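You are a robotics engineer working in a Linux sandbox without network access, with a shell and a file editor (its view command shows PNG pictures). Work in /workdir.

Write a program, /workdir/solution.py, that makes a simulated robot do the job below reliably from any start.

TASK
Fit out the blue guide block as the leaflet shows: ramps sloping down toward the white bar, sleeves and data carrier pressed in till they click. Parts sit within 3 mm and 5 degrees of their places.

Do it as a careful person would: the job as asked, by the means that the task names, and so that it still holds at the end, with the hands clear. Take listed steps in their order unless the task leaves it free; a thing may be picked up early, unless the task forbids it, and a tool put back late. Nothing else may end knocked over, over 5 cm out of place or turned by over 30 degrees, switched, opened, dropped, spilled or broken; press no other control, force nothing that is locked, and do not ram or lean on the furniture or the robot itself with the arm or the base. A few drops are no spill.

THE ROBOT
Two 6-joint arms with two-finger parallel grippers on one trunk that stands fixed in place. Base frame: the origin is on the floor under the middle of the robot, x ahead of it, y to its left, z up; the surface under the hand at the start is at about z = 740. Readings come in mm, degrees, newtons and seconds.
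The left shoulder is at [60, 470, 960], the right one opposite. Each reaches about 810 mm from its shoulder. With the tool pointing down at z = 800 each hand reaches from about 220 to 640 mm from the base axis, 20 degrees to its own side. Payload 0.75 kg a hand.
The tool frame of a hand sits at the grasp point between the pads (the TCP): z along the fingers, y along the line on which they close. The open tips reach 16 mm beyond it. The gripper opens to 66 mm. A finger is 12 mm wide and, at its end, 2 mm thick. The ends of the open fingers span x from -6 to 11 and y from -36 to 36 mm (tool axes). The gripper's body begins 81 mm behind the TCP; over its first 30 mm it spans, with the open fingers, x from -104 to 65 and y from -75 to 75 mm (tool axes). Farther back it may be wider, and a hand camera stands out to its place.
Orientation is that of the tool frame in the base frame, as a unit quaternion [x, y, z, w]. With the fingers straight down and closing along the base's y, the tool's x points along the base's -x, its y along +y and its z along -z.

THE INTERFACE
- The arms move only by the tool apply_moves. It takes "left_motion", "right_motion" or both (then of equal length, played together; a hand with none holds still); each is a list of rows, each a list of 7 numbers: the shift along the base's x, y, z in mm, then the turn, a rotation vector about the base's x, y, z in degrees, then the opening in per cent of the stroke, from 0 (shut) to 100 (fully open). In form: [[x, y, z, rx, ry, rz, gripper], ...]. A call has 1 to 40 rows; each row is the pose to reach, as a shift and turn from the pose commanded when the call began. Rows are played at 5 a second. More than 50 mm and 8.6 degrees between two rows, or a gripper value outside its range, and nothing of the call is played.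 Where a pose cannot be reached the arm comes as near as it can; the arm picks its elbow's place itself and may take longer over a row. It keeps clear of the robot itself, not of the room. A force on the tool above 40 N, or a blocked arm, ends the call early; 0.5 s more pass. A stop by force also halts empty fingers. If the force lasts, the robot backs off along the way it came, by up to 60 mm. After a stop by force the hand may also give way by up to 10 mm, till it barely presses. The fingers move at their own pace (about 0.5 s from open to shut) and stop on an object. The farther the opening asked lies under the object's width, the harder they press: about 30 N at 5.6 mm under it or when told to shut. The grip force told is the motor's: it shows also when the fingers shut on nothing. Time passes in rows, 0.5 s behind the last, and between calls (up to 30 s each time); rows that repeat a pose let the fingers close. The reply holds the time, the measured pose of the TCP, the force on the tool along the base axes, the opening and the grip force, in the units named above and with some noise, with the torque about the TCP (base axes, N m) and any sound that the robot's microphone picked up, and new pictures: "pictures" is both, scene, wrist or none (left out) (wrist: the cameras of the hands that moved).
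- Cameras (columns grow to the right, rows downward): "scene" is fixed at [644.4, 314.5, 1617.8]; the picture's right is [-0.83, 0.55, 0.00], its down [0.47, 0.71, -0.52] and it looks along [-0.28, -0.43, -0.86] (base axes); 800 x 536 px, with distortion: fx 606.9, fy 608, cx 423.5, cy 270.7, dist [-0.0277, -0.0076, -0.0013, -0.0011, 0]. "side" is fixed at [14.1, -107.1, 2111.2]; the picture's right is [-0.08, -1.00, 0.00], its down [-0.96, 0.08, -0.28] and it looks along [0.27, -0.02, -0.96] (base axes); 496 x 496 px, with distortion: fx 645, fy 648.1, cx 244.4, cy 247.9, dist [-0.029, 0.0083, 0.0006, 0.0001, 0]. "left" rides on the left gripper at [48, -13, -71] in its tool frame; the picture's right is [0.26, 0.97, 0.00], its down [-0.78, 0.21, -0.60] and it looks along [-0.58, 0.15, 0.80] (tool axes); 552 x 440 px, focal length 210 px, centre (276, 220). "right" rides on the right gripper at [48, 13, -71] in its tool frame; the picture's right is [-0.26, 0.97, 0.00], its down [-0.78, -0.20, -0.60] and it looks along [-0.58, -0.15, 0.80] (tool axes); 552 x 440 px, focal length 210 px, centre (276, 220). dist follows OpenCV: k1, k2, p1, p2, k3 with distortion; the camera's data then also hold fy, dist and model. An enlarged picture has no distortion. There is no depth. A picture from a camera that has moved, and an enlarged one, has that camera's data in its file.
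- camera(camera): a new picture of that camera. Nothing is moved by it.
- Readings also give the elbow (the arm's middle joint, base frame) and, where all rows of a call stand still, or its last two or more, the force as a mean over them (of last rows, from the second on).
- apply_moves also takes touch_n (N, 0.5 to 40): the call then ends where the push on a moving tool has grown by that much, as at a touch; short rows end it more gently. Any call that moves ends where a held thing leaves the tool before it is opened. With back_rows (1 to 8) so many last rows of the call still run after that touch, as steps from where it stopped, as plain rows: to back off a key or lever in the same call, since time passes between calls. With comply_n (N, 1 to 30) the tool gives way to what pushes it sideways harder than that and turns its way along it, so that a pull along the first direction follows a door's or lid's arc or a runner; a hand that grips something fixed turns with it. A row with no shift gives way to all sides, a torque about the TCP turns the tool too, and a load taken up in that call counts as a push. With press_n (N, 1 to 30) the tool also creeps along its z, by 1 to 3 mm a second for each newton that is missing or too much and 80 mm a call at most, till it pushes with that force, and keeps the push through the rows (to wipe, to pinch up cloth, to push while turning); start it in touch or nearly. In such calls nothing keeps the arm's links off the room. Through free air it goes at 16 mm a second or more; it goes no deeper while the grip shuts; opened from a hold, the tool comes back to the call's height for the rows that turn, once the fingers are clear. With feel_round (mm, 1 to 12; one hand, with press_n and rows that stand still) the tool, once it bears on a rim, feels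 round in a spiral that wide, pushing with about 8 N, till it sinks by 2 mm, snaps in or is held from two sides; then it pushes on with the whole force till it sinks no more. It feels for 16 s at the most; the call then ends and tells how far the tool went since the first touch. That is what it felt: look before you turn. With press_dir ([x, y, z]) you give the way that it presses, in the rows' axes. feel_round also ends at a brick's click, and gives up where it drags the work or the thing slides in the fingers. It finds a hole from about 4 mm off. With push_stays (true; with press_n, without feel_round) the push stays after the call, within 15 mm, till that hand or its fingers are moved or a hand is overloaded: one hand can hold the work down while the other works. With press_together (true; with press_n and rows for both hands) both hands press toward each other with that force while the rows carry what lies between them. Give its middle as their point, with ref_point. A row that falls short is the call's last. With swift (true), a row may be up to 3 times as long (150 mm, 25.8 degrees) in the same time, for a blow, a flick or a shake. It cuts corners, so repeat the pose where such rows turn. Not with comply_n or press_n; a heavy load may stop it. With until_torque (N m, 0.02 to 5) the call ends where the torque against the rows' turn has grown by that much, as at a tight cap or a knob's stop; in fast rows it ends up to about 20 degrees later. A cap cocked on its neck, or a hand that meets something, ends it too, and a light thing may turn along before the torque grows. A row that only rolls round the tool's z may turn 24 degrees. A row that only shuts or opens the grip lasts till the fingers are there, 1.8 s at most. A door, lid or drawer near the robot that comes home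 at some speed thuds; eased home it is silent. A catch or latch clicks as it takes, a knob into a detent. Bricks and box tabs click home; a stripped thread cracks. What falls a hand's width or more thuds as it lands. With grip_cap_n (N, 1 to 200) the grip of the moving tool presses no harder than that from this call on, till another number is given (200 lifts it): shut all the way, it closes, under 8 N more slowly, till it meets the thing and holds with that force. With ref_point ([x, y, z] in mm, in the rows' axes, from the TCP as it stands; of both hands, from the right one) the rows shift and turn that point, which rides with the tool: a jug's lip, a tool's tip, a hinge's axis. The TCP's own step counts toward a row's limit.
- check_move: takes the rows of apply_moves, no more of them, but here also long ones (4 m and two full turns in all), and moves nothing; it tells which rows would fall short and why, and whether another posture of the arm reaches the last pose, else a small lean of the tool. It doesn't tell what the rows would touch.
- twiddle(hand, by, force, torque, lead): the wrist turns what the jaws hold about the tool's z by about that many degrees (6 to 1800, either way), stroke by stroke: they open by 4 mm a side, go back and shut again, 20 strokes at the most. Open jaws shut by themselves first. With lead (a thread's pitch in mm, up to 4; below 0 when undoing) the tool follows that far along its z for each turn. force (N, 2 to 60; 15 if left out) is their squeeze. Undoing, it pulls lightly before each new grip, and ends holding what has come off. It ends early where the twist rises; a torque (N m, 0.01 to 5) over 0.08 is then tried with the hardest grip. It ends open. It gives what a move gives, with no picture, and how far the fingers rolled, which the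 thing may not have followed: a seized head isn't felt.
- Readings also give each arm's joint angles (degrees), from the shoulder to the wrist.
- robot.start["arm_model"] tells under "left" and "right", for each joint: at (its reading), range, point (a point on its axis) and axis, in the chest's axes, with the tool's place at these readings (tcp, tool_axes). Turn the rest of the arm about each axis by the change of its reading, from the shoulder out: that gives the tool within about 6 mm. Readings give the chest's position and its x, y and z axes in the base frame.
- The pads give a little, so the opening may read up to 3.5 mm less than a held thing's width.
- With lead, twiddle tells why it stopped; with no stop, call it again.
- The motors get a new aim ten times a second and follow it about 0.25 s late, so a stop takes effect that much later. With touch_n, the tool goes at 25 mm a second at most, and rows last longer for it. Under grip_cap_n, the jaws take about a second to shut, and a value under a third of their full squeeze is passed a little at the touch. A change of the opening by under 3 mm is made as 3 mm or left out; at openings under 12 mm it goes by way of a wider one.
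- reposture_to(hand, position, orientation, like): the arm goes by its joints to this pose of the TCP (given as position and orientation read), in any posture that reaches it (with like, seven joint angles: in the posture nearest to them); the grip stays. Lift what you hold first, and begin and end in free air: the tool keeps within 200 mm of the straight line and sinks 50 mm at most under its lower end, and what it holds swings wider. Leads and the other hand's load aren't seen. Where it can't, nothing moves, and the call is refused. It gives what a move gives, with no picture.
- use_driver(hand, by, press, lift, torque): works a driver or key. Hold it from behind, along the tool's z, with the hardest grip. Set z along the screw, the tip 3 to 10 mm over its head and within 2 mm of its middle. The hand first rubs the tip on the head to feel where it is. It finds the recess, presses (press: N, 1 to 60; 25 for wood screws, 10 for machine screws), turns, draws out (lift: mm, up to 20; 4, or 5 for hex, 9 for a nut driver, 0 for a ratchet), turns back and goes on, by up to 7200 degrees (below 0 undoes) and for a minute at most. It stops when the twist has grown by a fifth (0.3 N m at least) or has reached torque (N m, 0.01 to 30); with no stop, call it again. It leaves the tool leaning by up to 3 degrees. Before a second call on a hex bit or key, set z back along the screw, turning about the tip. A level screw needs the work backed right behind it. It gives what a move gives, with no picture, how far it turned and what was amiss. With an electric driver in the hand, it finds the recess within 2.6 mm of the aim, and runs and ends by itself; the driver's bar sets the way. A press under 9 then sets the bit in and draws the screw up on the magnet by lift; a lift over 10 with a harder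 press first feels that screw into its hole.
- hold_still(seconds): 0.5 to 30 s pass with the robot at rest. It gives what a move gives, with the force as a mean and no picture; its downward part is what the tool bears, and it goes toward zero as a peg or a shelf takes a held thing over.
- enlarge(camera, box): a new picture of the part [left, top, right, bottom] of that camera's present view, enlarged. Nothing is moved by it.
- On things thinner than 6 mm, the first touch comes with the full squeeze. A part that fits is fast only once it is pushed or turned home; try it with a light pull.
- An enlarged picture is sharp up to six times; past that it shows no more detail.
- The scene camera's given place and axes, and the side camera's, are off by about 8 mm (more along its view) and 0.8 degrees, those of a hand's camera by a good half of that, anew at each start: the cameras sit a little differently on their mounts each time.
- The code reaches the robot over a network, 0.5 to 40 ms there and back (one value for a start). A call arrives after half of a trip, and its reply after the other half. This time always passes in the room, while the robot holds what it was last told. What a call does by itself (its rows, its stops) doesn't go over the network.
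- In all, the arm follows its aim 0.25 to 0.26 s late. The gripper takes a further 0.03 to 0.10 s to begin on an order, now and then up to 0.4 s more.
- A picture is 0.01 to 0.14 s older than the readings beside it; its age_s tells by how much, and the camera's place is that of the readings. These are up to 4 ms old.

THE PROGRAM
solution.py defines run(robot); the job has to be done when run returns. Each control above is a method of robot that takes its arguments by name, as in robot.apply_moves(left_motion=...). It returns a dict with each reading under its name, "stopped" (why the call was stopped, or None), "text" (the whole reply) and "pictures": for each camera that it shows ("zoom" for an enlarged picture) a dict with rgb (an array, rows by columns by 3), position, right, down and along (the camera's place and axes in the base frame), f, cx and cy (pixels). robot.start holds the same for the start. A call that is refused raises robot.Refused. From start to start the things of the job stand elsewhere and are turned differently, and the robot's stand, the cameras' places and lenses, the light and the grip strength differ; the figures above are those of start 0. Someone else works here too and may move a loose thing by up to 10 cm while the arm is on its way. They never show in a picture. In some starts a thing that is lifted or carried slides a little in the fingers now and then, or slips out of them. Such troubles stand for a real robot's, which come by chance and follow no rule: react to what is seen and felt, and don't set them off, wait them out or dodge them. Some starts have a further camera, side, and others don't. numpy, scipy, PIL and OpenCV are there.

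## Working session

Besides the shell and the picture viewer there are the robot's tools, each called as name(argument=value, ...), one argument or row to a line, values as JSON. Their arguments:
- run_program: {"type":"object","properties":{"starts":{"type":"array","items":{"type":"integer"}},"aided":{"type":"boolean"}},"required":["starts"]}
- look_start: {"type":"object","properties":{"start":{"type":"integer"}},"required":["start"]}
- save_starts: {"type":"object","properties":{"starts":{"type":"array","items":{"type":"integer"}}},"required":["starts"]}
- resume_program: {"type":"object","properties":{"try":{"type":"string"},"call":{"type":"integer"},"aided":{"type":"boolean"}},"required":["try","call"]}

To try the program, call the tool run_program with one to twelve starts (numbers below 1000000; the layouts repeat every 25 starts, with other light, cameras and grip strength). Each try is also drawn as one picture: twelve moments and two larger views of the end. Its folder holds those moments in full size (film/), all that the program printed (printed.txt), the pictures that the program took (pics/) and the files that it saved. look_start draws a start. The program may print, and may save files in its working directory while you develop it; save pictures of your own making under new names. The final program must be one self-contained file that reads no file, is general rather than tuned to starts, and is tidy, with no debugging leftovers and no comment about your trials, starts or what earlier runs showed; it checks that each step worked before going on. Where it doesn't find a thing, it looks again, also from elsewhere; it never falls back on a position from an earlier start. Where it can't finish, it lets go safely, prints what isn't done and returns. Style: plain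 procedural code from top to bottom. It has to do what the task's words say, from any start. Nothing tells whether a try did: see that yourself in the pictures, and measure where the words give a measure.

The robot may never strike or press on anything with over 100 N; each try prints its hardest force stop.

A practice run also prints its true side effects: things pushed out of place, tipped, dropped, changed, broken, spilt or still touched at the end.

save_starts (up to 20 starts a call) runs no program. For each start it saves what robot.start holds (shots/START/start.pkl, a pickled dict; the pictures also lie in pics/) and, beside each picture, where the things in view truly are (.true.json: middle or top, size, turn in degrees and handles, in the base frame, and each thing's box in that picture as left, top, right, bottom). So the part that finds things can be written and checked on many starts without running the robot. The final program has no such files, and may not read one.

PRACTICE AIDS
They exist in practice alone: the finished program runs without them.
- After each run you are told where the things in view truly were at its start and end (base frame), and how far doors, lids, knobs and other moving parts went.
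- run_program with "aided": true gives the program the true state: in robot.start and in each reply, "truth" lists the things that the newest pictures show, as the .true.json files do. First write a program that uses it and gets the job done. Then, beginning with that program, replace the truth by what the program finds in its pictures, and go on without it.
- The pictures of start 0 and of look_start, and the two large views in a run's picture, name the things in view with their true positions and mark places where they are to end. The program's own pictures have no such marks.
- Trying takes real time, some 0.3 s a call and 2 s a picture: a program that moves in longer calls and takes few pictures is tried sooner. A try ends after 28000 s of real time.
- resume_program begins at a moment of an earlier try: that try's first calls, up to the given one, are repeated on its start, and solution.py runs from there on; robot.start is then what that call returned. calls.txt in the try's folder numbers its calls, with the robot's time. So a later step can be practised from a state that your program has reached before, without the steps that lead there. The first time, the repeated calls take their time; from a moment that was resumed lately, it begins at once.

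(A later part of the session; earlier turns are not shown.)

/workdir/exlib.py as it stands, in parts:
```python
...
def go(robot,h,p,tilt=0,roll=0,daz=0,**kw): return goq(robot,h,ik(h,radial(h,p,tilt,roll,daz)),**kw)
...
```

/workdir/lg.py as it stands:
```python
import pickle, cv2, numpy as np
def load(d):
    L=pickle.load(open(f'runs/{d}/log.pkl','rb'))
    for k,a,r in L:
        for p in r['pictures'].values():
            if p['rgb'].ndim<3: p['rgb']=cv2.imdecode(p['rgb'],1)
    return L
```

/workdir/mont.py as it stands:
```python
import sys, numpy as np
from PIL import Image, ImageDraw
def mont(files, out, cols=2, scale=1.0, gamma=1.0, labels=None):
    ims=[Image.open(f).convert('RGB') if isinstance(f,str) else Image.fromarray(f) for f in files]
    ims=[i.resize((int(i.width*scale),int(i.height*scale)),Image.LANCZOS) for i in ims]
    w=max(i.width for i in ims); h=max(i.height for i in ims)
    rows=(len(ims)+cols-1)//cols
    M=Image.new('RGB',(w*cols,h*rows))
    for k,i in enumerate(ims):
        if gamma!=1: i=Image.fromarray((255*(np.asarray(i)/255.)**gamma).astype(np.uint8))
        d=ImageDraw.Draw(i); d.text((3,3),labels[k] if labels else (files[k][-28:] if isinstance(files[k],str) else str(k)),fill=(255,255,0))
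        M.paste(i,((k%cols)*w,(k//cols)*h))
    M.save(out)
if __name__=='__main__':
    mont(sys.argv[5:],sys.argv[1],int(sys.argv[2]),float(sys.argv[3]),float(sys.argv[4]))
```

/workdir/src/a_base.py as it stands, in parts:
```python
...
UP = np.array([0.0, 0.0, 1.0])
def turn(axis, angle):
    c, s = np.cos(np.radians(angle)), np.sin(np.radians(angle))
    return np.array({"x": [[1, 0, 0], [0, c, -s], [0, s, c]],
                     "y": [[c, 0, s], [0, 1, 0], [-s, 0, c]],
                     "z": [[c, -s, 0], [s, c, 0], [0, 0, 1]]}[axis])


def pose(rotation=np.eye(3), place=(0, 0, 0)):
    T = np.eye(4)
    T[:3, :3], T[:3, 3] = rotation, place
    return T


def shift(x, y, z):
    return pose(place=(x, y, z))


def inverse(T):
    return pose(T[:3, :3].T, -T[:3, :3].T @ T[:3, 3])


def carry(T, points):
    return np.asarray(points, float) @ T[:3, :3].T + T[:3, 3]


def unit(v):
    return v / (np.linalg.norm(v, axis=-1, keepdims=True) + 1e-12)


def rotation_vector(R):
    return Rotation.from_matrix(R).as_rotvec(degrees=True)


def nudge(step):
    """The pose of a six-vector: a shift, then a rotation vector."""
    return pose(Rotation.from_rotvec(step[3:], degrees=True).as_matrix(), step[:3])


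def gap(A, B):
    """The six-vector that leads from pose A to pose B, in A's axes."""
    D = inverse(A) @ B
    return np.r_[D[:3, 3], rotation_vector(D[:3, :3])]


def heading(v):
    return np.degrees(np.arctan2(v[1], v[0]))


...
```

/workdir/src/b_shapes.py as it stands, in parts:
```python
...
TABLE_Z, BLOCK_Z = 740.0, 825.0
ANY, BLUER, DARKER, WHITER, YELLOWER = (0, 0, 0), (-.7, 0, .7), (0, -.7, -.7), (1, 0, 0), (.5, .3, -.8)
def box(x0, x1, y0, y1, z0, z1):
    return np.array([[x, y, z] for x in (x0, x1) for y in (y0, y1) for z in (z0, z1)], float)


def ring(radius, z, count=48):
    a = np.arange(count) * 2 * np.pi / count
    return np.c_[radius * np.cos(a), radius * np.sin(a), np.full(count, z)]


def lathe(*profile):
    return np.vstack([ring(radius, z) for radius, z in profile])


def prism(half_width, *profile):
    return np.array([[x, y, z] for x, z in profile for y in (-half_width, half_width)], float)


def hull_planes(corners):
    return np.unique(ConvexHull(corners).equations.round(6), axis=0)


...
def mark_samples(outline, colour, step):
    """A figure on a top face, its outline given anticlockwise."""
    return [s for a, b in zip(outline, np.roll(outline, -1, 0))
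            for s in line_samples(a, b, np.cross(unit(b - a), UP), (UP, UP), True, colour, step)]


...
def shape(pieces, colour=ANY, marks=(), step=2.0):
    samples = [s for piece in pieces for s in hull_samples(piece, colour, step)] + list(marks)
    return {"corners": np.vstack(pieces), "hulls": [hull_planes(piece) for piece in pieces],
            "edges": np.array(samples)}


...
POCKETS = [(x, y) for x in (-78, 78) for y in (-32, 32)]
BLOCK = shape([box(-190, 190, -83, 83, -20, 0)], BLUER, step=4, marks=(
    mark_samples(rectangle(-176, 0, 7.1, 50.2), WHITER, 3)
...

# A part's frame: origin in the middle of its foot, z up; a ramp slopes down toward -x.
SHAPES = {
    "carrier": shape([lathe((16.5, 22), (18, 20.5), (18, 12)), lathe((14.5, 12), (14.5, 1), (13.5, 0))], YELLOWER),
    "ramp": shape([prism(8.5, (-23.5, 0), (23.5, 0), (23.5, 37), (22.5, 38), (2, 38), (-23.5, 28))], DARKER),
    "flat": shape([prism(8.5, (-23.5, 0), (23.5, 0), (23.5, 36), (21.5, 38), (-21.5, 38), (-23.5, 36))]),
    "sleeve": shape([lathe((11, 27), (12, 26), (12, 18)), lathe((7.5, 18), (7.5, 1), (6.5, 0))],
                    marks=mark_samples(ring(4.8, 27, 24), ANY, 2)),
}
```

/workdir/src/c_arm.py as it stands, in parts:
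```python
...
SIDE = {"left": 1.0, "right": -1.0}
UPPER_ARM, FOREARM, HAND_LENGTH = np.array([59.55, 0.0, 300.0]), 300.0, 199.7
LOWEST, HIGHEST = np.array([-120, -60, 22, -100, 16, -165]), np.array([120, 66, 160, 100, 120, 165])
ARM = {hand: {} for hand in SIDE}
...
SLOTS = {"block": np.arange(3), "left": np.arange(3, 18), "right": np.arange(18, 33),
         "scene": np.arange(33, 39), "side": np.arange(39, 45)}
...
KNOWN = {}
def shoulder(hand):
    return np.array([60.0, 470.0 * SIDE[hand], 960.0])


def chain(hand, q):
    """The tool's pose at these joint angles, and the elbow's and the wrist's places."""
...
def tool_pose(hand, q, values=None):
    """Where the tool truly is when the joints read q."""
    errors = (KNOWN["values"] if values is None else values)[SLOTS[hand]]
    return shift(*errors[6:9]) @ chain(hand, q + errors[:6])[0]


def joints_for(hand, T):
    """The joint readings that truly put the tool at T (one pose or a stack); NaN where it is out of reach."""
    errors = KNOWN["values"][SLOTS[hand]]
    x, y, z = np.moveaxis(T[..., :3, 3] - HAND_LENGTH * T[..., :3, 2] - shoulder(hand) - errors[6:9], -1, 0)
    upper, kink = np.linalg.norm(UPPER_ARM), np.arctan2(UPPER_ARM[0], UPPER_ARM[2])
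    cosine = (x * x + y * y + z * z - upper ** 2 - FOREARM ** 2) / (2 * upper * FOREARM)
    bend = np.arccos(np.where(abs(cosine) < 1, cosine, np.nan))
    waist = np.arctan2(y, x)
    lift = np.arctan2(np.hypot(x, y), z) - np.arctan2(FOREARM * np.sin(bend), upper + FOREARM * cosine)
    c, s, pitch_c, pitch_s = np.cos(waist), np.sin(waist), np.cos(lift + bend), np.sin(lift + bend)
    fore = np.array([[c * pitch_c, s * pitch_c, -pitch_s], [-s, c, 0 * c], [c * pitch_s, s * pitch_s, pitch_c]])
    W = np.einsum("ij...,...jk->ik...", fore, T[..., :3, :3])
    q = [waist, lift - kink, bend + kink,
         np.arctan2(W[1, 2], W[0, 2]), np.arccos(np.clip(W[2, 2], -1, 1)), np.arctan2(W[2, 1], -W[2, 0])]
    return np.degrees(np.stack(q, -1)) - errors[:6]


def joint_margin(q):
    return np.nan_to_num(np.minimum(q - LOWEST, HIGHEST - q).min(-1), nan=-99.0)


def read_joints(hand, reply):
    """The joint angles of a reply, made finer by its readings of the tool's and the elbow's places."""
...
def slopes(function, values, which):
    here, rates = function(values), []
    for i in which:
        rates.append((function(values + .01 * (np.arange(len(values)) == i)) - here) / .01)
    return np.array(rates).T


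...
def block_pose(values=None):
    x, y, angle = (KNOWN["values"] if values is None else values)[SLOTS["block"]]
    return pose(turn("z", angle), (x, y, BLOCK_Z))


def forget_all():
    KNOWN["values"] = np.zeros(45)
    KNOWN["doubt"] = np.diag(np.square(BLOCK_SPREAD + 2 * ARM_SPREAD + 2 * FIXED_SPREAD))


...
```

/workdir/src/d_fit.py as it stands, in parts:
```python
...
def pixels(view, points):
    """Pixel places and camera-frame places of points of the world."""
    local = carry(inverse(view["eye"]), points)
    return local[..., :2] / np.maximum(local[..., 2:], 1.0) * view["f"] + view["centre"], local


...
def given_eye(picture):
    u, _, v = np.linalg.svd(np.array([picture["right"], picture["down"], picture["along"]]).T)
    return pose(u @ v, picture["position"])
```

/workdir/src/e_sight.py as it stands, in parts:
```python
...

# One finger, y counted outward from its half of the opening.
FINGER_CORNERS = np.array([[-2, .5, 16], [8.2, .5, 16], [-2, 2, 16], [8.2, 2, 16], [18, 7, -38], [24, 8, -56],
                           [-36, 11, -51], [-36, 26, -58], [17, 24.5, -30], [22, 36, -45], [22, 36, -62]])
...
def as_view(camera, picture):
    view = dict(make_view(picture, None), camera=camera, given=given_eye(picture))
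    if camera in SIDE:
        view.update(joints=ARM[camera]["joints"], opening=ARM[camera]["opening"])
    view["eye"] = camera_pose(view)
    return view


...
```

View /workdir/my/a.png

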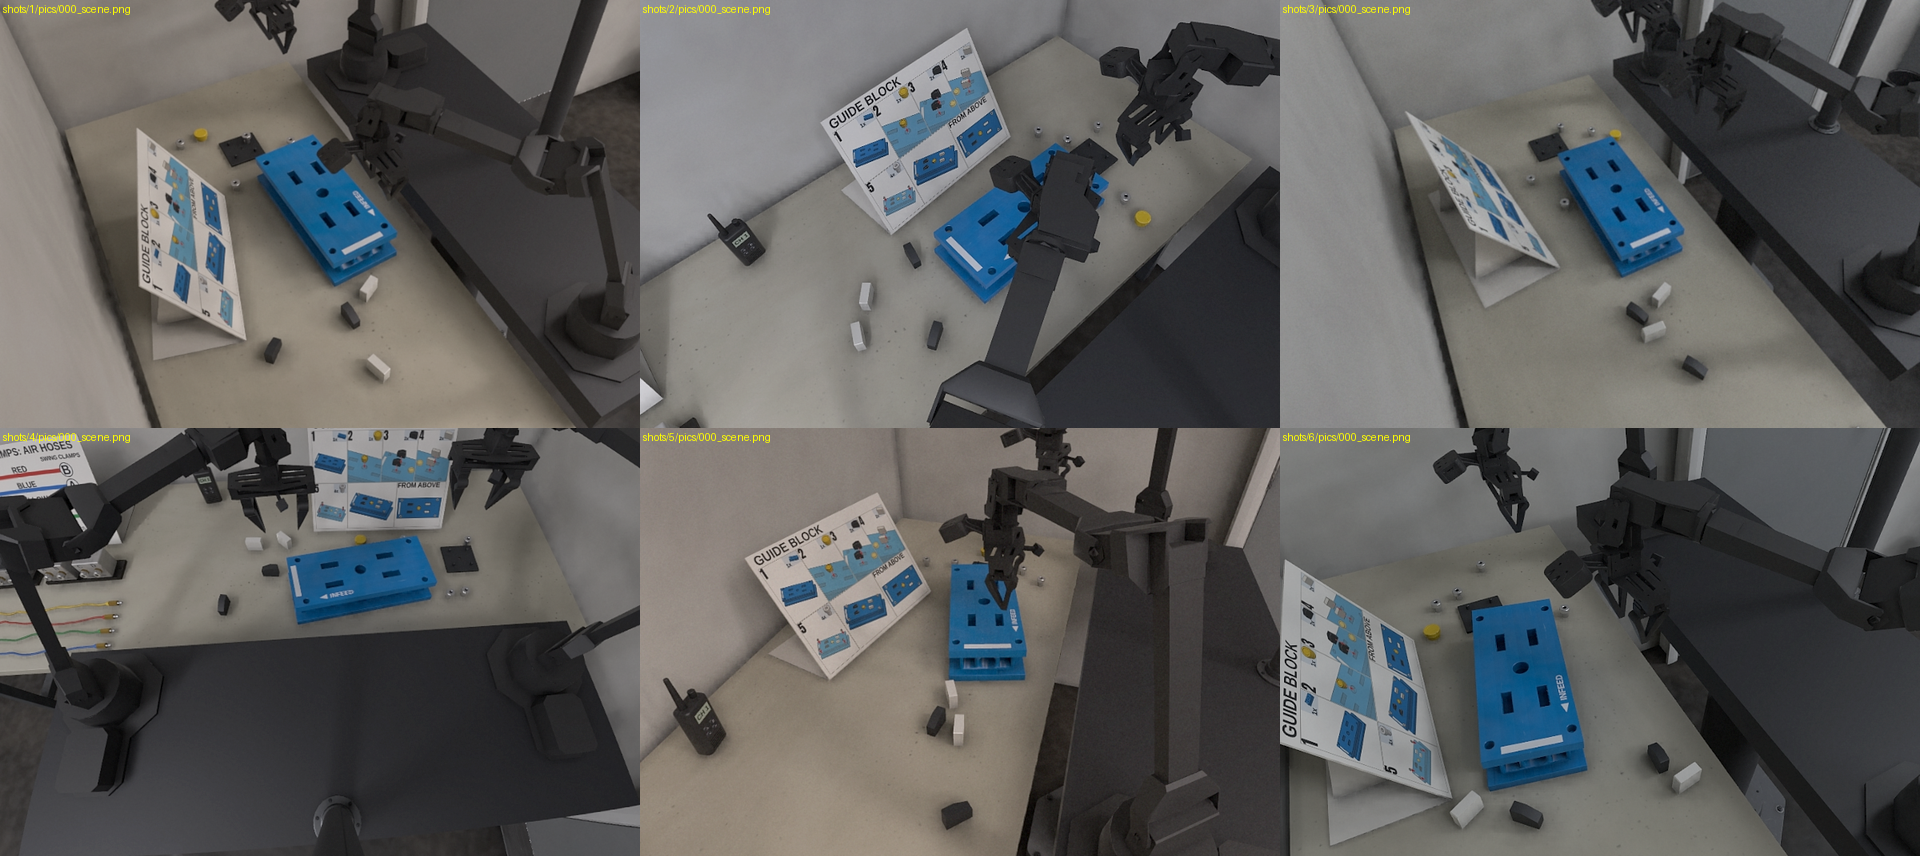

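View /workdir/my/b.png

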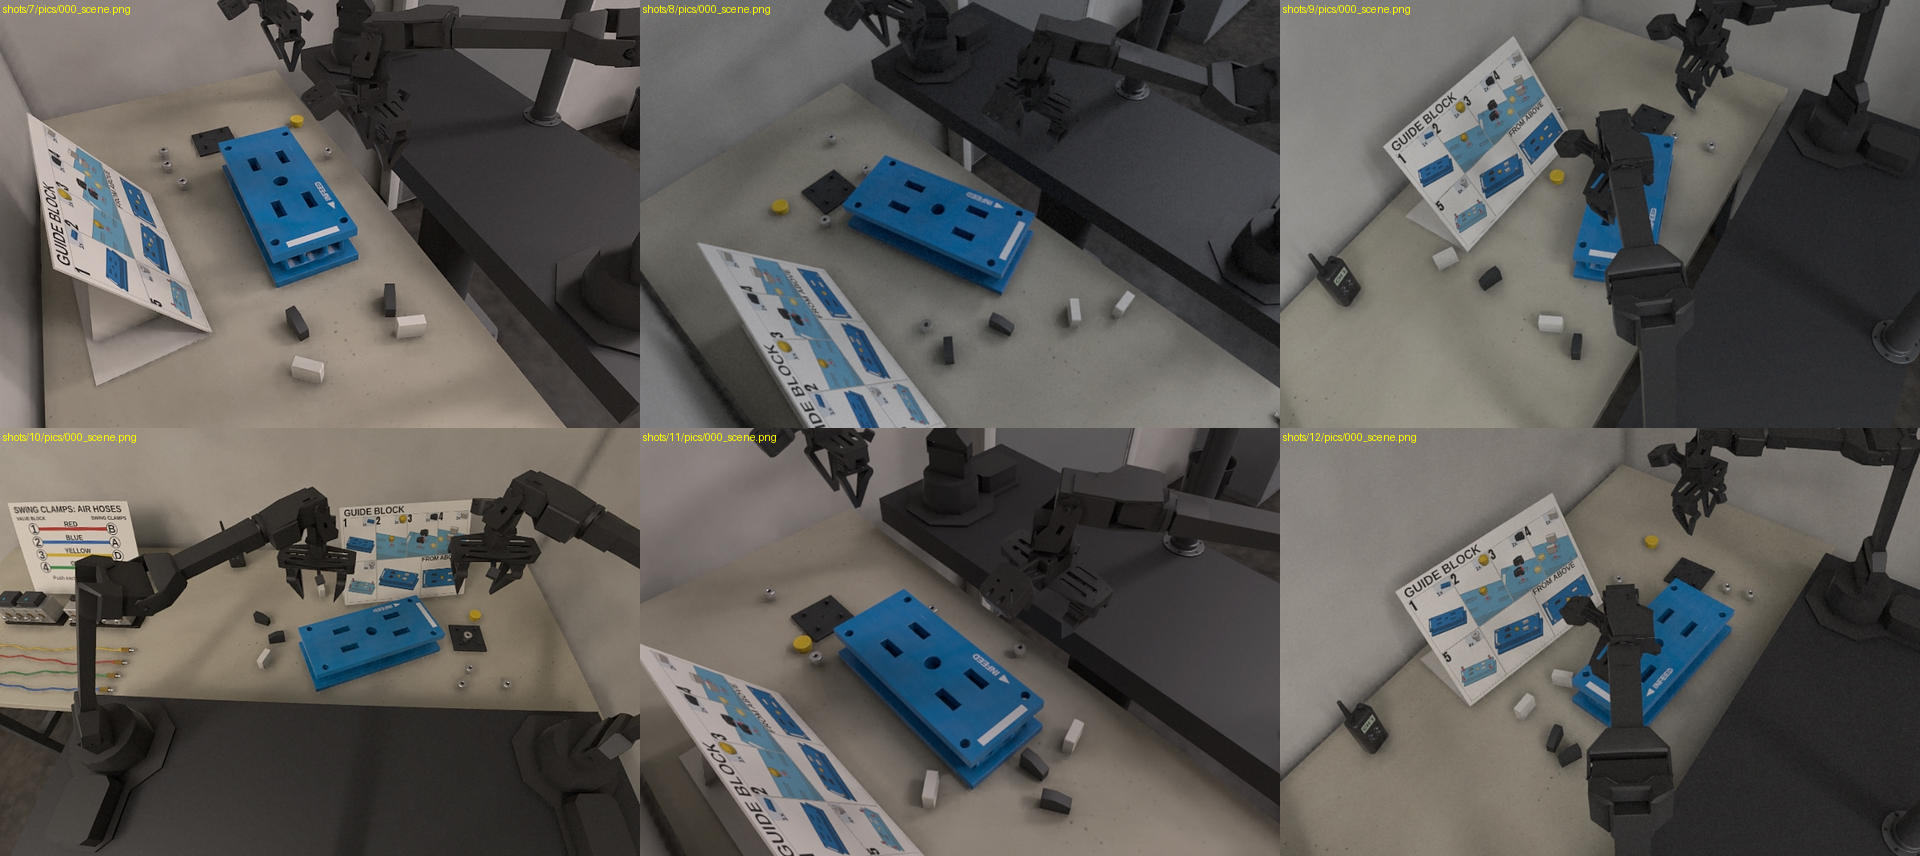

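```bash
cd /workdir && cat > t20.py <<'E'
from dv import *
import sys
def start(i): return pickle.load(open(f'shots/{i}/start.pkl','rb'))
def rect(p,z,x0=0,x1=1000,y0=-800,y1=800,s=3.):
    X,Y=np.meshgrid(np.arange(x1,x0,-s),np.arange(y1,y0,-s),indexing='ij'); P=np.stack([X,Y,0*X+z],-1)
    L=carry(inverse(given_eye(p)),P.reshape(-1,3)); K=np.array([[p['f'],0,p['cx']],[0,p.get('fy',p['f']),p['cy']],[0,0,1]])
    uv=cv2.projectPoints(L,np.zeros(3),np.zeros(3),K,np.array(p.get('dist',[0]*5),float))[0].reshape(*X.shape,2).astype(np.float32)
    im=cv2.remap(p['rgb'],uv[...,0],uv[...,1],cv2.INTER_LINEAR); im=(255*(im/255.)**.6).astype(np.uint8)
    for x in(200,600): im[int((x1-x)/s),::3]=(255,0,0)
    for y in(-600,0,600): im[::3,int((y1-y)/s)]=(255,0,0)
    return im
if __name__=='__main__':
    ims=[];lab=[]
    for i in(1,2,3,4,5,6,7,9,10,12):
        ims.append(rect(start(i)['pictures']['scene'],740)); lab.append(f'{i} z740')
    for i in(1,10): ims.append(rect(start(i)['pictures']['scene'],833)); lab.append(f'{i} z833')
    mont(ims,'my/a.png',3,1,labels=lab); print(start(1)['pictures']['scene'].keys())
E
OMP_NUM_THREADS=1 python3 t20.py
```

```text
dict_keys(['position', 'right', 'down', 'along', 'f', 'cx', 'cy', 'fy', 'dist', 'model', 'age_s', 'rgb'])
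```

View /workdir/my/a.png

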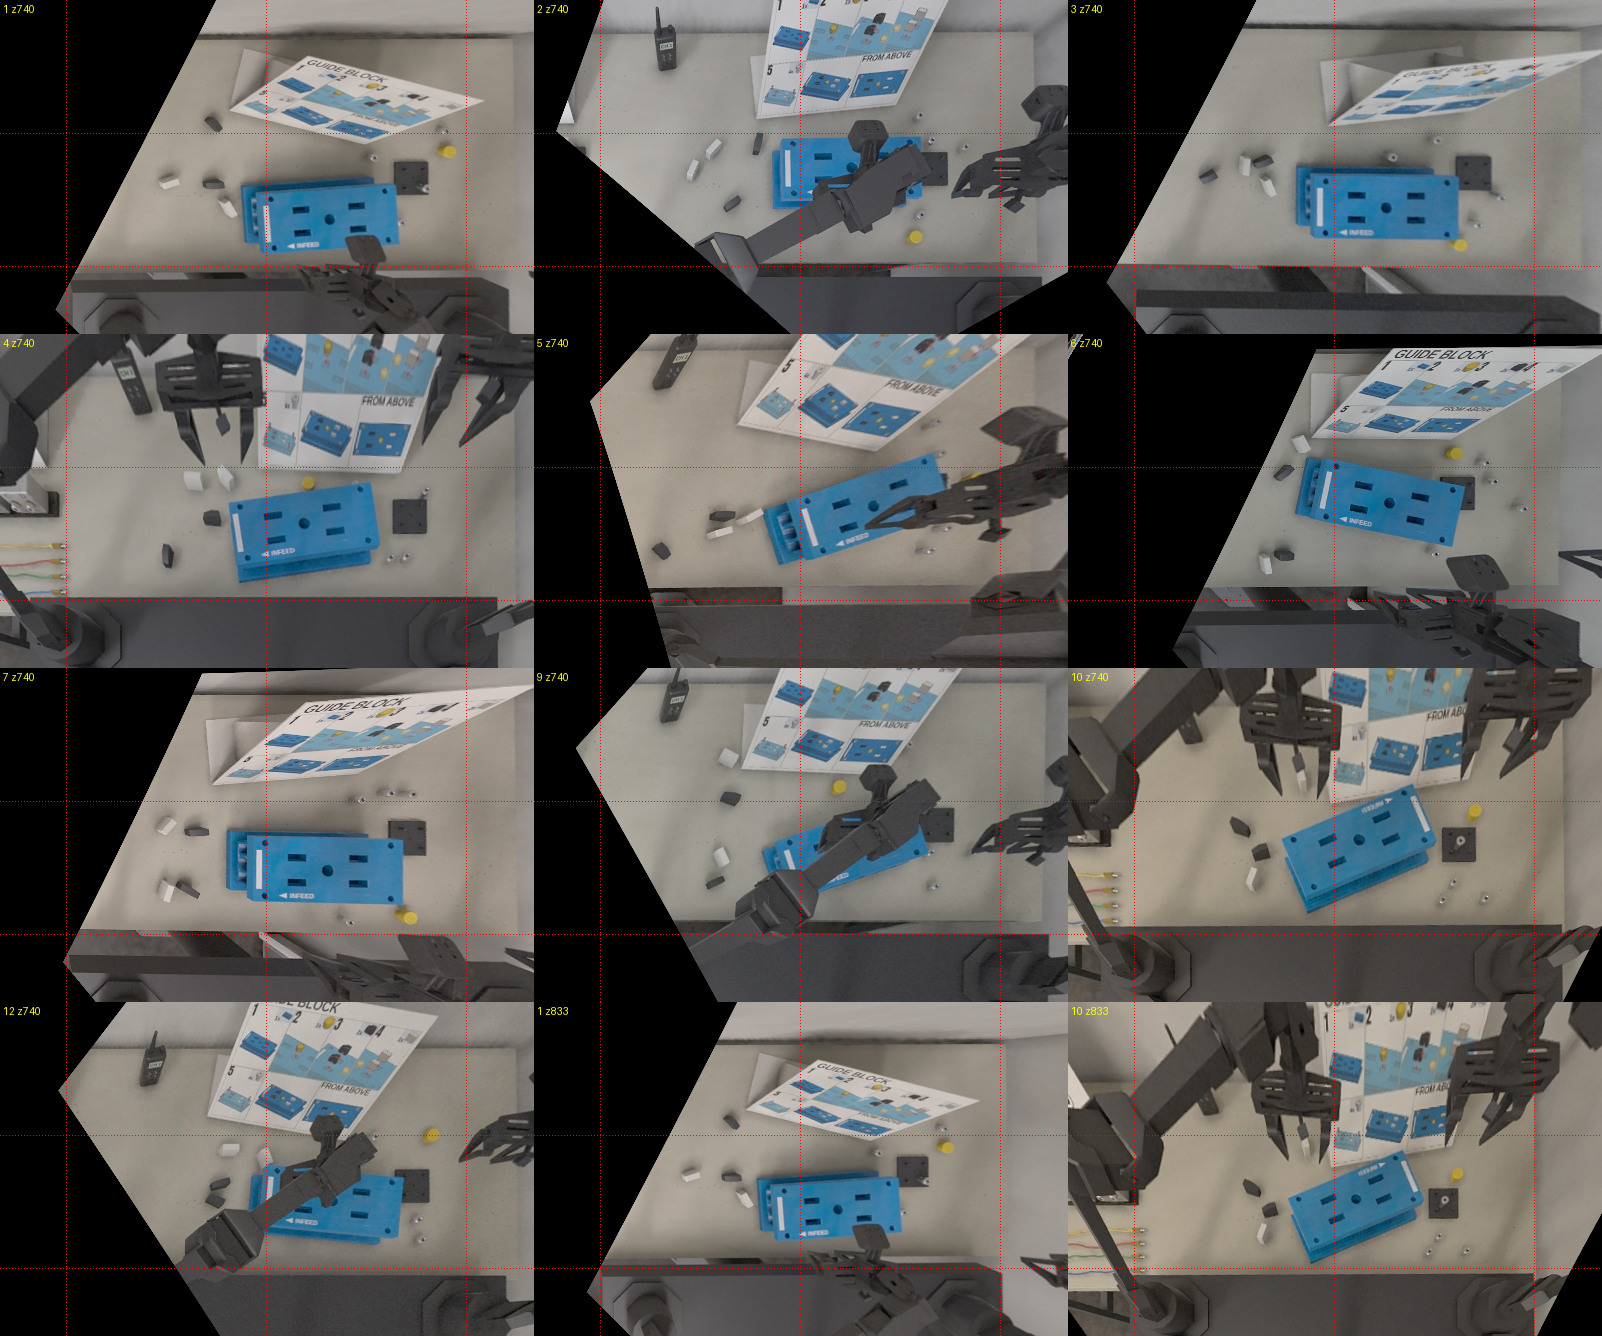

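```bash
cd /workdir && cat > t21.py <<'E'
from dv import *
forget_all(); rows=[]
for run in('010_start2','007_start2'):
  for k,a,r in load(run):
    if k!='move': continue
    h=a['h']; q=read_joints(h,r); T=chain(h,q)[0]
    J=slopes(lambda v:(lambda U:np.r_[U[:3,3]-T[:3,3],rotation_vector(U[:3,:3]@T[:3,:3].T)])(chain(h,v)[0]),q,range(6))
    J[:3]*=57.3/1000
    tau=J.T@np.r_[r[h+'_ft_force'],r[h+'_ft_torque']]
    rows.append(np.r_[q-a['qs'][-1],tau])
R=np.array(rows)
for j in range(6):
    x,y=R[:,j],R[:,6+j]; print(j,'lag sd',x.std().round(2),'tau sd',y.std().round(2),'corr',np.corrcoef(x,y)[0,1].round(2),'slope',np.polyfit(x,y,1),'inv',1/np.polyfit(y,x,1)[0])
E
OMP_NUM_THREADS=1 python3 t21.py; python3 -c "
from lg import load
L=load('009_start2'); print(L[69][2]['text']); print(L[69][2].keys())"
```

```text
0 lag sd 0.14 tau sd 0.34 corr 0.47 slope [1.19 0.03] inv 5.46368639210968
1 lag sd 0.86 tau sd 2.04 corr 0.66 slope [ 1.58 -1.36] inv 3.5977388243041086
2 lag sd 0.41 tau sd 2.89 corr 0.84 slope [ 5.9  -1.65] inv 8.454721861792533
3 lag sd 0.25 tau sd 0.1 corr 0.04 slope [ 0.02 -0.  ] inv 9.63021716286306
4 lag sd 0.26 tau sd 1.44 corr -0.28 slope [-1.52  0.31] inv -19.36926602088081
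5 lag sd 0.31 tau sd 0.04 corr 0.25 slope [0.04 0.  ] inv 0.5573500639426495
clock: 89.2
left_position: [286.3, 450.3, 1033.6]
left_orientation: [0.053, 0.998, -0.012, 0.008]
left_ft_force: [1.5, -0.2, -0.1]
left_mean force: [1.69, -0.09, 0.0]
left_ft_torque: [0.01, 0.03, 0.02]
left_gripper_width: 65.9
left_grasp_force: 0.0
left_joint angles: [3.8, -25.4, 0.0, 119.9, 1.3, 84.7, -2.4]
left_elbow: [-14.8, 474.9, 1256.8]
right_position: [483.6, -95.7, 852.4]
right_orientation: [-0.348, 0.937, 0.034, 0.021]
right_ft_force: [5.4, 3.4, 23.3]
right_mean force: [4.85, 2.74, 20.45]
right_ft_torque: [-0.56, 0.53, -0.07]
right_gripper_width: 14.4
right_grasp_force: 0.1
right_joint angles: [40.5, 47.3, 0.0, 55.8, 2.9, 73.4, -1.1]
right_elbow: [258.0, -301.1, 1119.9]
right joints allow a turn about the tool's z of: [170.0, -170.0]
chest position: [-0.6, -0.2, 960.0]
chest axes: [[1.0, 0.0, 0.0006], [0.0, 1.0, 0.0001], [-0.0006, -0.0001, 1.0]]
heard: snap
dict_keys(['stopped', 'text', 'clock', 'left_position', 'left_orientation', 'left_ft_force', 'left_mean force', 'left_ft_torque', 'left_gripper_width', 'left_grasp_force', 'left_joint angles', 'left_elbow', 'right_position', 'right_orientation', 'right_ft_force', 'right_mean force', 'right_ft_torque', 'right_gripper_width', 'right_grasp_force', 'right_joint angles', 'right_elbow', "right joints allow a turn about the tool's z of", 'chest position', 'chest axes', 'heard', 'truth', 'pictures', 'known'])
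```

```bash
cd /workdir && mkdir -p old && cp -r src old/src1 && python3 - <<'E'
import re
s=open('src/b_shapes.py').read()
s=s[:s.index("# A part's frame")]
s=s.replace("shape([box(-190, 190, -83, 83, -20, 0)], BLUER","shape([box(-190, 190, -83, 83, -20, 0)], BLUER")
s+='''# A part's frame: origin in the middle of its foot, z up; a ramp slopes down toward -x.
SHAPES = {
    "carrier": shape([lathe((16.8, 22), (18, 20.8), (18, 12)), lathe((14.5, 12), (14.5, 1), (13.5, 0))], YELLOWER),
    "ramp": shape([prism(8.5, (-23.5, 0), (23.5, 0), (23.5, 36.5), (22, 38), (1, 38), (-23.5, 29.5))], DARKER),
    "flat": shape([prism(8.5, (-23.5, 0), (23.5, 0), (23.5, 36), (21.5, 38), (-21.5, 38), (-23.5, 36))]),
    "sleeve": shape([lathe((11.3, 27), (12, 26.3), (12, 18)), lathe((7.5, 18), (7.5, 1), (6.5, 0))],
                    marks=mark_samples(ring(5.0, 27, 24), ANY, 2) + mark_samples(ring(11.3, 27, 36), ANY, 2)),
}
'''
open('src/b_shapes.py','w').write(s)
s=open('src/c_arm.py').read()
s=s.replace('''def joints_for(hand, T):
    """The joint readings that truly put the tool at T (one pose or a stack); NaN where it is out of reach."""
    errors = KNOWN["values"][SLOTS[hand]]
    x, y, z = np.moveaxis(T[..., :3, 3] - HAND_LENGTH * T[..., :3, 2] - shoulder(hand) - errors[6:9], -1, 0)
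''','''def unchain(hand, T):
    """The joint angles for a pose of the tool, or for a stack of them; NaN where it is out of reach."""
    x, y, z = np.moveaxis(T[..., :3, 3] - HAND_LENGTH * T[..., :3, 2] - shoulder(hand), -1, 0)
''').replace('''    return np.degrees(np.stack(q, -1)) - errors[:6]
''','''    return np.degrees(np.stack(q, -1))


def joints_for(hand, T):
    """The joint readings that truly put the tool at T."""
    errors = KNOWN["values"][SLOTS[hand]]
    return unchain(hand, shift(*-errors[6:9]) @ T) - errors[:6]
''')
open('src/c_arm.py','w').write(s)
s=open('src/a_base.py').read()
s=s.replace('''def inverse(T):''','''def raised(T, height):
    return shift(0, 0, height) @ T


def inverse(T):''')
open('src/a_base.py','w').write(s)
E
git init -q 2>/dev/null; rm src/f_move.py
cat > src/f_plan.py <<'E'

# ---------------------------------------------------------------- room for the hand
# An obstacle is a convex piece, given by its planes in the base frame.

SCENE = {"parts": [], "fixtures": {}, "shunned": []}
TIP = np.array([3.1, 0.0, 16.0])
HAND_PIECES = [box(-25, 25, -75, 75, -115, -81), box(28, 66, -28, 28, -95, -58),
               box(-104, -25, -30, 30, -150, -92), box(-40, 40, -45, 45, -240, -115)]
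BLOCK_BULK = box(-195, 195, -85, 85, TABLE_Z - BLOCK_Z, 0)
STAND_BULK = box(-300, 185, -610, 610, 700, 835)
FIXTURE_BULK = {"leaflet": prism(210, (-97, 0), (97, 0), (42, 265), (35, 265)), "plate": box(-50, 50, -50, 50, 0, 10)}
PART_BULK = {"carrier": np.vstack([ring(19, z, 8) for z in (0, 22)]), "ramp": box(-23.5, 23.5, -8.5, 8.5, 0, 38),
             "flat": box(-23.5, 23.5, -8.5, 8.5, 0, 38), "sleeve": np.vstack([ring(12.7, z, 8) for z in (0, 27)])}
TABLE_AND_WALLS = [np.array([[0, 0, 1, -TABLE_Z]]), np.array([[0, 1, 0, 700.0]]), np.array([[-1, 0, 0, 870.0]])]


def surface_points(corners, spacing):
    points = [corners]
    for a, b, c in corners[ConvexHull(corners).simplices]:
        n = int(np.linalg.norm([b - a, c - a, c - b], axis=1).max() / spacing * 2) + 1
        points += [[a + (b - a) * i / n + (c - a) * j / n for i in range(n + 1) for j in range(n + 1 - i)]]
    points = np.vstack(points)
    first = np.unique((points / spacing).round(), axis=0, return_index=True)[1]
    return points[np.union1d(first, np.arange(len(corners)))]


def hand_points():
    """Points on the shut hand, each with the side to which it goes when the fingers open."""
    finger = surface_points(FINGER_CORNERS, 12)
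    body = np.vstack([surface_points(piece, spacing) for piece, spacing in zip(HAND_PIECES, (32, 24, 32, 70))])
    return np.vstack([np.c_[points * [1, side or 1, 1], np.full(len(points), side)]
                      for points, side in ((finger, -1), (finger, 1), (body, 0))])


HAND_POINTS = hand_points()


def obstacles_but(part=None):
    things = [(block_pose(), BLOCK_BULK), (np.eye(4), STAND_BULK)]
    things += [(T, FIXTURE_BULK[name]) for name, T in SCENE["fixtures"].items()]
    things += [(other["pose"], PART_BULK[other["kind"]]) for other in SCENE["parts"] if other is not part]
    return TABLE_AND_WALLS + [hull_planes(carry(T, corners)) for T, corners in things]


def clearances(tools, openings, obstacles, load=np.zeros((0, 3))):
    """For each tool pose and each obstacle the room between them, less an allowance that grows from the tips back."""
    local = np.vstack([HAND_POINTS, np.c_[load, np.zeros(len(load))]])
    allowance = np.clip(1 + .05 * (TIP[2] - local[:, 2]), 1, 8).astype(np.float32)
    frames = np.concatenate([tools[:, :3, :3], tools[:, :3, 1:2] * np.reshape(openings, (-1, 1, 1)) / 2], axis=2)
    points = (frames @ local.T + tools[:, :3, 3:]).astype(np.float32)
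    room = np.full((len(tools), len(obstacles)), 60.0)
    for i, planes in enumerate(obstacles):
        planes = planes.astype(np.float32)
        near = (carry(np.eye(4), tools[:, :3, 3] - 80 * tools[:, :3, 2]) @ planes[:, :3].T + planes[:, 3]).max(1) < 200
        room[near, i] = ((planes[:, :3] @ points[near] + planes[:, 3:]).max(1) - allowance).min(1)
    return room


def strain(hand, tools, openings, obstacles):
    """How awkward each of these tool poses is to work in: by lean, joint limits and lack of room."""
    margin = np.minimum(joint_margin(joints_for(hand, tools)), joint_margin(joints_for(hand, raised(tools, 40))))
    lean = np.degrees(np.arccos(np.clip(-tools[:, 2, 2], -1, 1)))
    cost = (lean / 30) ** 2 + 3 * np.maximum(0, 1 - margin / 20) ** 2
    usable = (margin > 2) & (lean < 61) & (abs(tools[:, 2, 1]) < .2)
    room = clearances(tools[usable], np.broadcast_to(openings, len(tools))[usable], obstacles)
    cost[usable] += np.where(room < 0, np.inf, 1.5 * np.maximum(0, 1 - room / 10) ** 2).sum(1)
    for other_hand, T in SCENE["shunned"]:
        alike = (np.linalg.norm(tools[:, :3, 3] - T[:3, 3], axis=1) < 20) & (abs(tools[:, :3, 1] @ T[:3, 1]) > .9)
        cost += (other_hand == hand) * alike * (1 + 2 * ((tools[:, :3, :3] * T[:3, :3]).sum((1, 2)) > 2.85))
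    return np.where(usable, cost, np.inf)


# ---------------------------------------------------------------- choosing grips and routes

SPARE_OPENING = 12.0
ROUND = ("carrier", "sleeve")


def grips(*pinches):
    """Tool poses in a part's frame, and the widths held. A pinch is: closing axis, middle, width."""
    frames = {"y": np.eye(3), "x": turn("z", 90), "z": turn("x", 90)}
    found = [(pose(frames[axis] @ turn("y", angle) @ turn("z", flip), middle) @ shift(*(5 * UP - TIP)), width)
             for axis, middle, width in pinches for flip in ((0, 180) if len(pinches) > 1 else (0,))
             for angle in np.arange(0, 360, 7.5)]
    return np.array([tool for tool, _ in found]), np.array([width for _, width in found], float)


def resting(kind, *rotations):
    """The poses in which a part rests on the plane z = 0, with its middle over the origin."""
    corners = SHAPES[kind]["corners"]
    middle = corners[:, 2].max() / 2 * UP
    return [pose(R, -(R @ middle) * [1, 1, 0] - (corners @ R[2]).min() * UP) for R in rotations]


GRIPS = {"carrier": grips(("y", (0, 0, 17.5), 36)), "sleeve": grips(("y", (0, 0, 22.5), 24)),
         "ramp": grips(("y", (2, 0, 28), 17), ("x", (0, 0, 25.5), 47), ("z", (12, 0, 19), 38)),
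         "flat": grips(("y", (0, 0, 29), 17), ("x", (0, 0, 29), 47), ("z", (0, 0, 19), 38))}
SPINS = {kind: np.array([pose(turn("z", a)) for a in np.arange(0, 360, step)])
         for kind, step in (("carrier", 15), ("sleeve", 15), ("ramp", 360), ("flat", 180))}
RESTS = {"carrier": resting("carrier", np.eye(3), turn("y", 180), turn("y", 72.4)),
         "sleeve": resting("sleeve", np.eye(3), turn("y", 180), turn("y", 75.2)),
         "flat": resting("flat", np.eye(3), turn("y", 180), turn("x", 90), turn("y", 90)),
         "ramp": resting("ramp", np.eye(3), turn("y", 199.1), turn("x", 90), turn("x", -90), turn("y", 90),
                         turn("y", -90))}
# How deep a part sits in the block, and how deep it is when the fingers let go.
SEAT_DEPTH = {"carrier": 12.0, "sleeve": 18.0, "ramp": 18.0, "flat": 18.0}
RELEASE_DEPTH = {"carrier": 8.0, "sleeve": 12.5, "ramp": 14.0, "flat": 15.0}
# Bare places on the block's top, where a part can stand while it changes hands or grips.
WAY_PLACES = [(x, y) for x in (-132, 132) for y in (-32, 0, 32)] + [(x, y) for x in (-22, 22) for y in (-54, 54)]


def hold_strains(kind, T, obstacles):
    """For each hand, spin and grip the strain of holding a part at T, and the tool's poses."""
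    local, widths = GRIPS[kind]
    tools = (T @ SPINS[kind])[:, None] @ local
    openings = np.tile(widths, len(tools)) + SPARE_OPENING
    costs = [strain(hand, tools.reshape(-1, 4, 4), openings, obstacles) for hand in SIDE]
    return np.reshape(costs, (2,) + tools.shape[:2]), tools


def way_poses(kind, upright, obstacles):
    """Poses on the block's top in which a part can be set down."""
    poses = []
    for rest in RESTS[kind][:1 if upright else None]:
        turns = [0] if kind in ROUND and abs(rest[2, 2]) > .99 else range(0, 360, 30)
        poses += [block_pose() @ pose(turn("z", a), (x, y, 0)) @ rest for x, y in WAY_PLACES for a in turns]
    outline = surface_points(PART_BULK[kind], 12)
    others = obstacles[len(TABLE_AND_WALLS) + 1:]
    return [T for T in poses
            if all((carry(T, outline) @ planes[:, :3].T + planes[:, 3]).max(1).min() > 6 for planes in others)]


def plan_route(part, goal):
    """The easiest way to get a part to the goal, perhaps setting it down once or twice on the way.

    Gives the hand, tool pose and width for taking it up, and the stops (pose, strain from there on).
    """
    kind, obstacles = part["kind"], obstacles_but(part)
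    first, tools = hold_strains(kind, part["pose"], obstacles)
    stops = [goal] + way_poses(kind, part["pose"][2, 2] > .9, obstacles)
    costs = np.array([hold_strains(kind, raised(T, i > 0), obstacles)[0].min(1) for i, T in enumerate(stops)])
    onward = np.r_[0, np.full(len(stops) - 1, np.inf)]
    for _ in range(3):
        worth = (costs + onward[:, None, None]).min(0)
        onward[1:] = (costs[1:] + worth).min((1, 2)) + 2
    total = first + (costs + onward[:, None, None]).min(0)[:, None]
    which, spin, grip = np.unravel_index(total.argmin(), total.shape)
    return {"cost": total.min(), "hand": list(SIDE)[which], "tool": tools[spin, grip], "width": GRIPS[kind][1][grip],
            "stops": np.array(stops), "onward": onward}


def choose_stop(hand, part, route):
    """The best of a route's stops for a part as it is held: its number, and the part's pose there."""
    poses = route["stops"][:, None] @ SPINS[part["kind"]]
    tools = raised(poses.reshape(-1, 4, 4) @ inverse(part["held"]), 1)
    costs = strain(hand, tools, route["width"] + SPARE_OPENING, obstacles_but(part)).reshape(poses.shape[:2])
    costs += route["onward"][:, None]
    stop, spin = np.unravel_index(costs.argmin(), costs.shape)
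    return (stop, poses[stop, spin]) if np.isfinite(costs.min()) else (None, None)
E
cat > src/g_move.py <<'E'

# ---------------------------------------------------------------- moving
# "aim" is the pose last commanded; the soft joints come to rest "lag" away from it.

FULL_OPENING, TRAVEL_Z = 66.2, 880.0
SLOW_ENDING = (.6, .3, .12, .04, .015, .005, .002, 0)
SOUNDS = []


class Setback(Exception):
    """A step did not go as planned."""


def note(reply):
    for hand in SIDE:
        ARM[hand].update(joints=read_joints(hand, reply), opening=reply[hand + "_gripper_width"],
                         force=np.array(reply[hand + "_ft_force"]))
    if reply.get("heard"):
        SOUNDS.append(str(reply["heard"]))
    return reply


def tool_now(hand):
    return tool_pose(hand, ARM[hand]["joints"])


def play(robot, hand, aims):
    """Command the tool through these poses."""
    arm = ARM[hand]
    while aims:
        count = (len(aims) - 1) % 16 + 1
        start = arm["aim"]
        rows = [np.r_[T[:3, 3] - start[:3, 3], rotation_vector(T[:3, :3] @ start[:3, :3].T), arm["grip"]].tolist()
                for T in aims[:count]]
        reply = note(robot.apply_moves(**{hand + "_motion": rows}))
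        arm["aim"], aims = aims[count - 1], aims[count:]
        if reply["stopped"]:
            arm["aim"] = chain(hand, arm["joints"])[0]
            raise Setback(f"the {hand} arm was stopped: {reply['stopped']}")


def aims_along(path, stride=45.0):
    """Poses along a path (a function of 0 to 1), near enough to each other to be rows."""
    count = 1
    while True:
        poses = [path(s) for s in np.linspace(0, 1, count + 1)]
        steps = np.array([gap(a, b) for a, b in zip(poses, poses[1:])])
        excess = max(np.linalg.norm(steps[:, :3], axis=1).max() / stride, np.linalg.norm(steps[:, 3:], axis=1).max() / 7)
        if excess <= 1:
            return poses[1:]
        count = max(count + 1, int(count * excess))


def straight(start, end, stride=45.0):
    way = gap(start, end)
    return aims_along(lambda s: start @ nudge(s * way), stride)


def aim_for(hand, tool):
    q = joints_for(hand, tool)
    if joint_margin(q) < -8:
        raise Setback(f"the {hand} arm does not reach")
    return chain(hand, q - ARM[hand]["lag"])[0]


def set_grip(robot, hand, opening):
    ARM[hand]["grip"] = float(np.clip(100 * opening / FULL_OPENING, 0, 100))
    play(robot, hand, [ARM[hand]["aim"]] * 2)


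def load_of(hand):
    """The corners of what a hand holds, in the tool's frame."""
    part = ARM[hand]["holds"]
    return carry(part["held"], PART_BULK[part["kind"]]) if part else np.zeros((0, 3))


def aloft(hand, tool):
    """A tool pose raised to the height for travel, and drawn in where the arm is too short for that."""
    lowest = carry(tool, np.vstack([HAND_POINTS[:, :3], load_of(hand)]))[:, 2].min()
    high = raised(tool, max(0, TRAVEL_Z - lowest))
    inward = unit((shoulder(hand) - high[:3, 3]) * [1, 1, 0])
    choices = np.array([shift(*(inward * d)) @ high for d in range(0, 100, 4)])
    return choices[np.argmax(joints_for(hand, choices)[:, 2] > LOWEST[2])]


def lift(robot, hand):
    """Straight up to the height for travel, gently at first."""
    start, here = ARM[hand]["aim"], tool_now(hand)
    way = aloft(hand, here)[:3, 3] - here[:3, 3]
    if way[2] > 15:
        freed = raised(start, min(way[2], 30))
        play(robot, hand, straight(start, freed, 15) + straight(freed, shift(*(way + 12 * UP)) @ start))


def travel(robot, hand, tool):
    """Go to above a tool pose, by the joints, arching up and inward as far as the things on the way ask."""
    lift(robot, hand)
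    start, end = unchain(hand, ARM[hand]["aim"]), unchain(hand, aim_for(hand, aloft(hand, tool)))
    obstacles, best = obstacles_but(ARM[hand]["holds"]), None
    for shoulder_back, elbow_in in ((0, 0), (5, 0), (14, 10), (24, 22), (36, 36)):
        arch = np.array([0, -shoulder_back, elbow_in, 0, shoulder_back - elbow_in, 0])
        path = [np.clip(start + (end - start) * np.clip(1.4 * s - .2, 0, 1) + arch * min(1, 5 * s, 5 - 5 * s),
                        np.minimum(LOWEST, np.minimum(start, end)), np.maximum(HIGHEST, np.maximum(start, end)))
                for s in np.linspace(0, 1, 21)]
        tools = np.array([tool_pose(hand, q + ARM[hand]["lag"]) for q in path])
        room = clearances(tools, ARM[hand]["opening"], obstacles, load_of(hand)).min(1)
        if best is None or room[2:-2].min() > best[0]:
            best = room[2:-2].min(), path if shoulder_back else [start, end]
        if best[0] > min(22, room[0] - 2, room[-1] - 2):
            break
    path = np.array(best[1])
    marks = np.linspace(0, 1, len(path))
    play(robot, hand, aims_along(lambda s: chain(hand, [np.interp(s, marks, q) for q in path.T])[0]))


def come_down(robot, hand, aim):
    """Reach an aim from above, each big joint turning the same way every time, so that friction acts the same."""
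    arm, q = ARM[hand], unchain(hand, aim)
    if not np.isfinite(q).all():
        raise Setback(f"the {hand} arm does not reach")
    run_up = chain(hand, q - [0, 4.5, 1.2, 0, 0, 0])[2] - chain(hand, q)[2]
    across = turn("z", q[0])[:, 1]
    sway = (-2.4, 1.6, -.9, .4, 0, 0, 0, 0)
    aims = straight(arm["aim"], shift(*(run_up + 3.5 * across)) @ aim)
    play(robot, hand, aims + [shift(*(run_up * s + across * side)) @ aim for s, side in zip(SLOW_ENDING, sway)])
    arm["lag"] = arm["joints"] - q


def miss_of(hand, tool, point):
    """How far a point that rides with the tool is from where it would be at this tool pose."""
    return carry(tool, point) - carry(tool_now(hand), point)


def line_up(robot, hand, tool, point, within):
    """Bring a point that rides with the tool to its place at this tool pose, to within so many mm sideways."""
    for attempt in range(5):
        miss, twist = miss_of(hand, tool, point), np.linalg.norm(gap(tool, tool_now(hand))[3:])
        print("     line_up", attempt, miss, twist.round(2)) #DEV
        if np.linalg.norm(miss[:2]) < within * (1 + attempt / 5) and abs(miss[2]) < 2.5 and twist < 1.5:
            return
        come_down(robot, hand, aim_for(hand, tool) if twist > 1 else shift(*miss) @ ARM[hand]["aim"])


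def sink(robot, hand, tool, point):
    """Go straight on down to a tool pose. Gives how far above it the tool stays."""
    for _ in range(2):
        start, way = ARM[hand]["aim"], miss_of(hand, tool, point)
        steps = np.r_[np.linspace(0, .9, int(-way[2] / 5) + 2)[1:], .97, .99, .997, 1]
        play(robot, hand, [shift(*(way * s)) @ start for s in steps])
        short = -miss_of(hand, tool, point)[2]
        print("     sink", way, miss_of(hand, tool, point), ARM[hand]["force"]) #DEV
        if short < 1.5:
            break
    return short


def facing(azimuth, tilt, roll):
    """The tool's axes when it points down, leans by tilt toward the azimuth and is rolled about its z."""
    return turn("z", azimuth) @ turn("y", 180 - tilt) @ turn("z", roll)


def pointing_at(hand, place, tilt, roll, distance):
    """The tool pose that points at a place from this far, leaning away from the shoulder."""
    return pose(facing(heading(place - shoulder(hand)), tilt, roll), place) @ shift(0, 0, -distance)


def park(robot, hand):
    spot = pointing_at(hand, np.array([290, 450 * SIDE[hand], 1030]), 0, 0, 0)
    if np.linalg.norm(gap(spot, tool_now(hand))[:3]) > 40:
        travel(robot, hand, spot)


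def make_way(robot, hand):
    """Park the other arm, so that this one has the table to itself."""
    park(robot, "left" if hand == "right" else "right")


def take_over(robot):
    forget_all()
    note(robot.start)
    for camera, picture in robot.start["pictures"].items():
        LENSES[camera] = picture
    for hand, arm in ARM.items():
        arm.update(aim=chain(hand, arm["joints"])[0], lag=np.array([0, .3, .1, 0, 0, 0]), grip=100.0, holds=None)
E
cat >> src/e_sight.py <<'E'

def look(robot, camera):
    return as_view(camera, robot.camera(camera=camera)["pictures"][camera])


def look_closer(robot, camera, point, times):
    """An enlarged view round a point of the world."""
    whole = as_view(camera, LENSES[camera])
    size = np.array(whole["rgb"].shape[1::-1])
    half = size / 2 / times
    middle = np.clip(pixels(whole, point)[0], half, size - half)
    reply = robot.enlarge(camera=camera, box=np.r_[middle - half, middle + half].tolist())
    return as_view(camera, reply["pictures"]["zoom"])
E
sed -i 's/^# One finger, y counted/LENSES = {}\n# One finger, y counted/' src/e_sight.py
python3 - <<'E'
import pickle
for i in range(13):
    import json,glob
    names={}
    for f in glob.glob(f'/workdir/shots/{i}/pics/*.true.json'):
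        for t in json.load(open(f))['things']:
            names[(t['name'],tuple(t['centre']))]=t
    if i in(1,2,4): print([(k[0],k[1],v['size'],v['yaw']) for k,v in names.items() if k[0] not in('ramp shoe','flat shoe','bolt sleeve','data carrier')])
    print(i,sum(k[0] in('ramp shoe','flat shoe','bolt sleeve','data carrier') for k in names), len(names))
E
```

```text
0 9 10
[('guide block', (369.0, -116.0, 782.0), [390.0, 170.0, 85.0], -86.0)]
1 9 10
[('guide block', (478.0, -102.0, 782.0), [390.0, 170.0, 85.0], -89.0)]
2 9 10
3 9 10
[('guide block', (376.0, -104.0, 782.0), [390.0, 170.0, 85.0], -82.0), ('leaflet', (692.0, -195.0, 873.0), [420.0, 193.0, 265.0], -92.0)]
4 9 11
5 9 10
6 9 11
7 9 10
8 9 10
9 9 10
10 9 10
11 9 11
12 9 11
```

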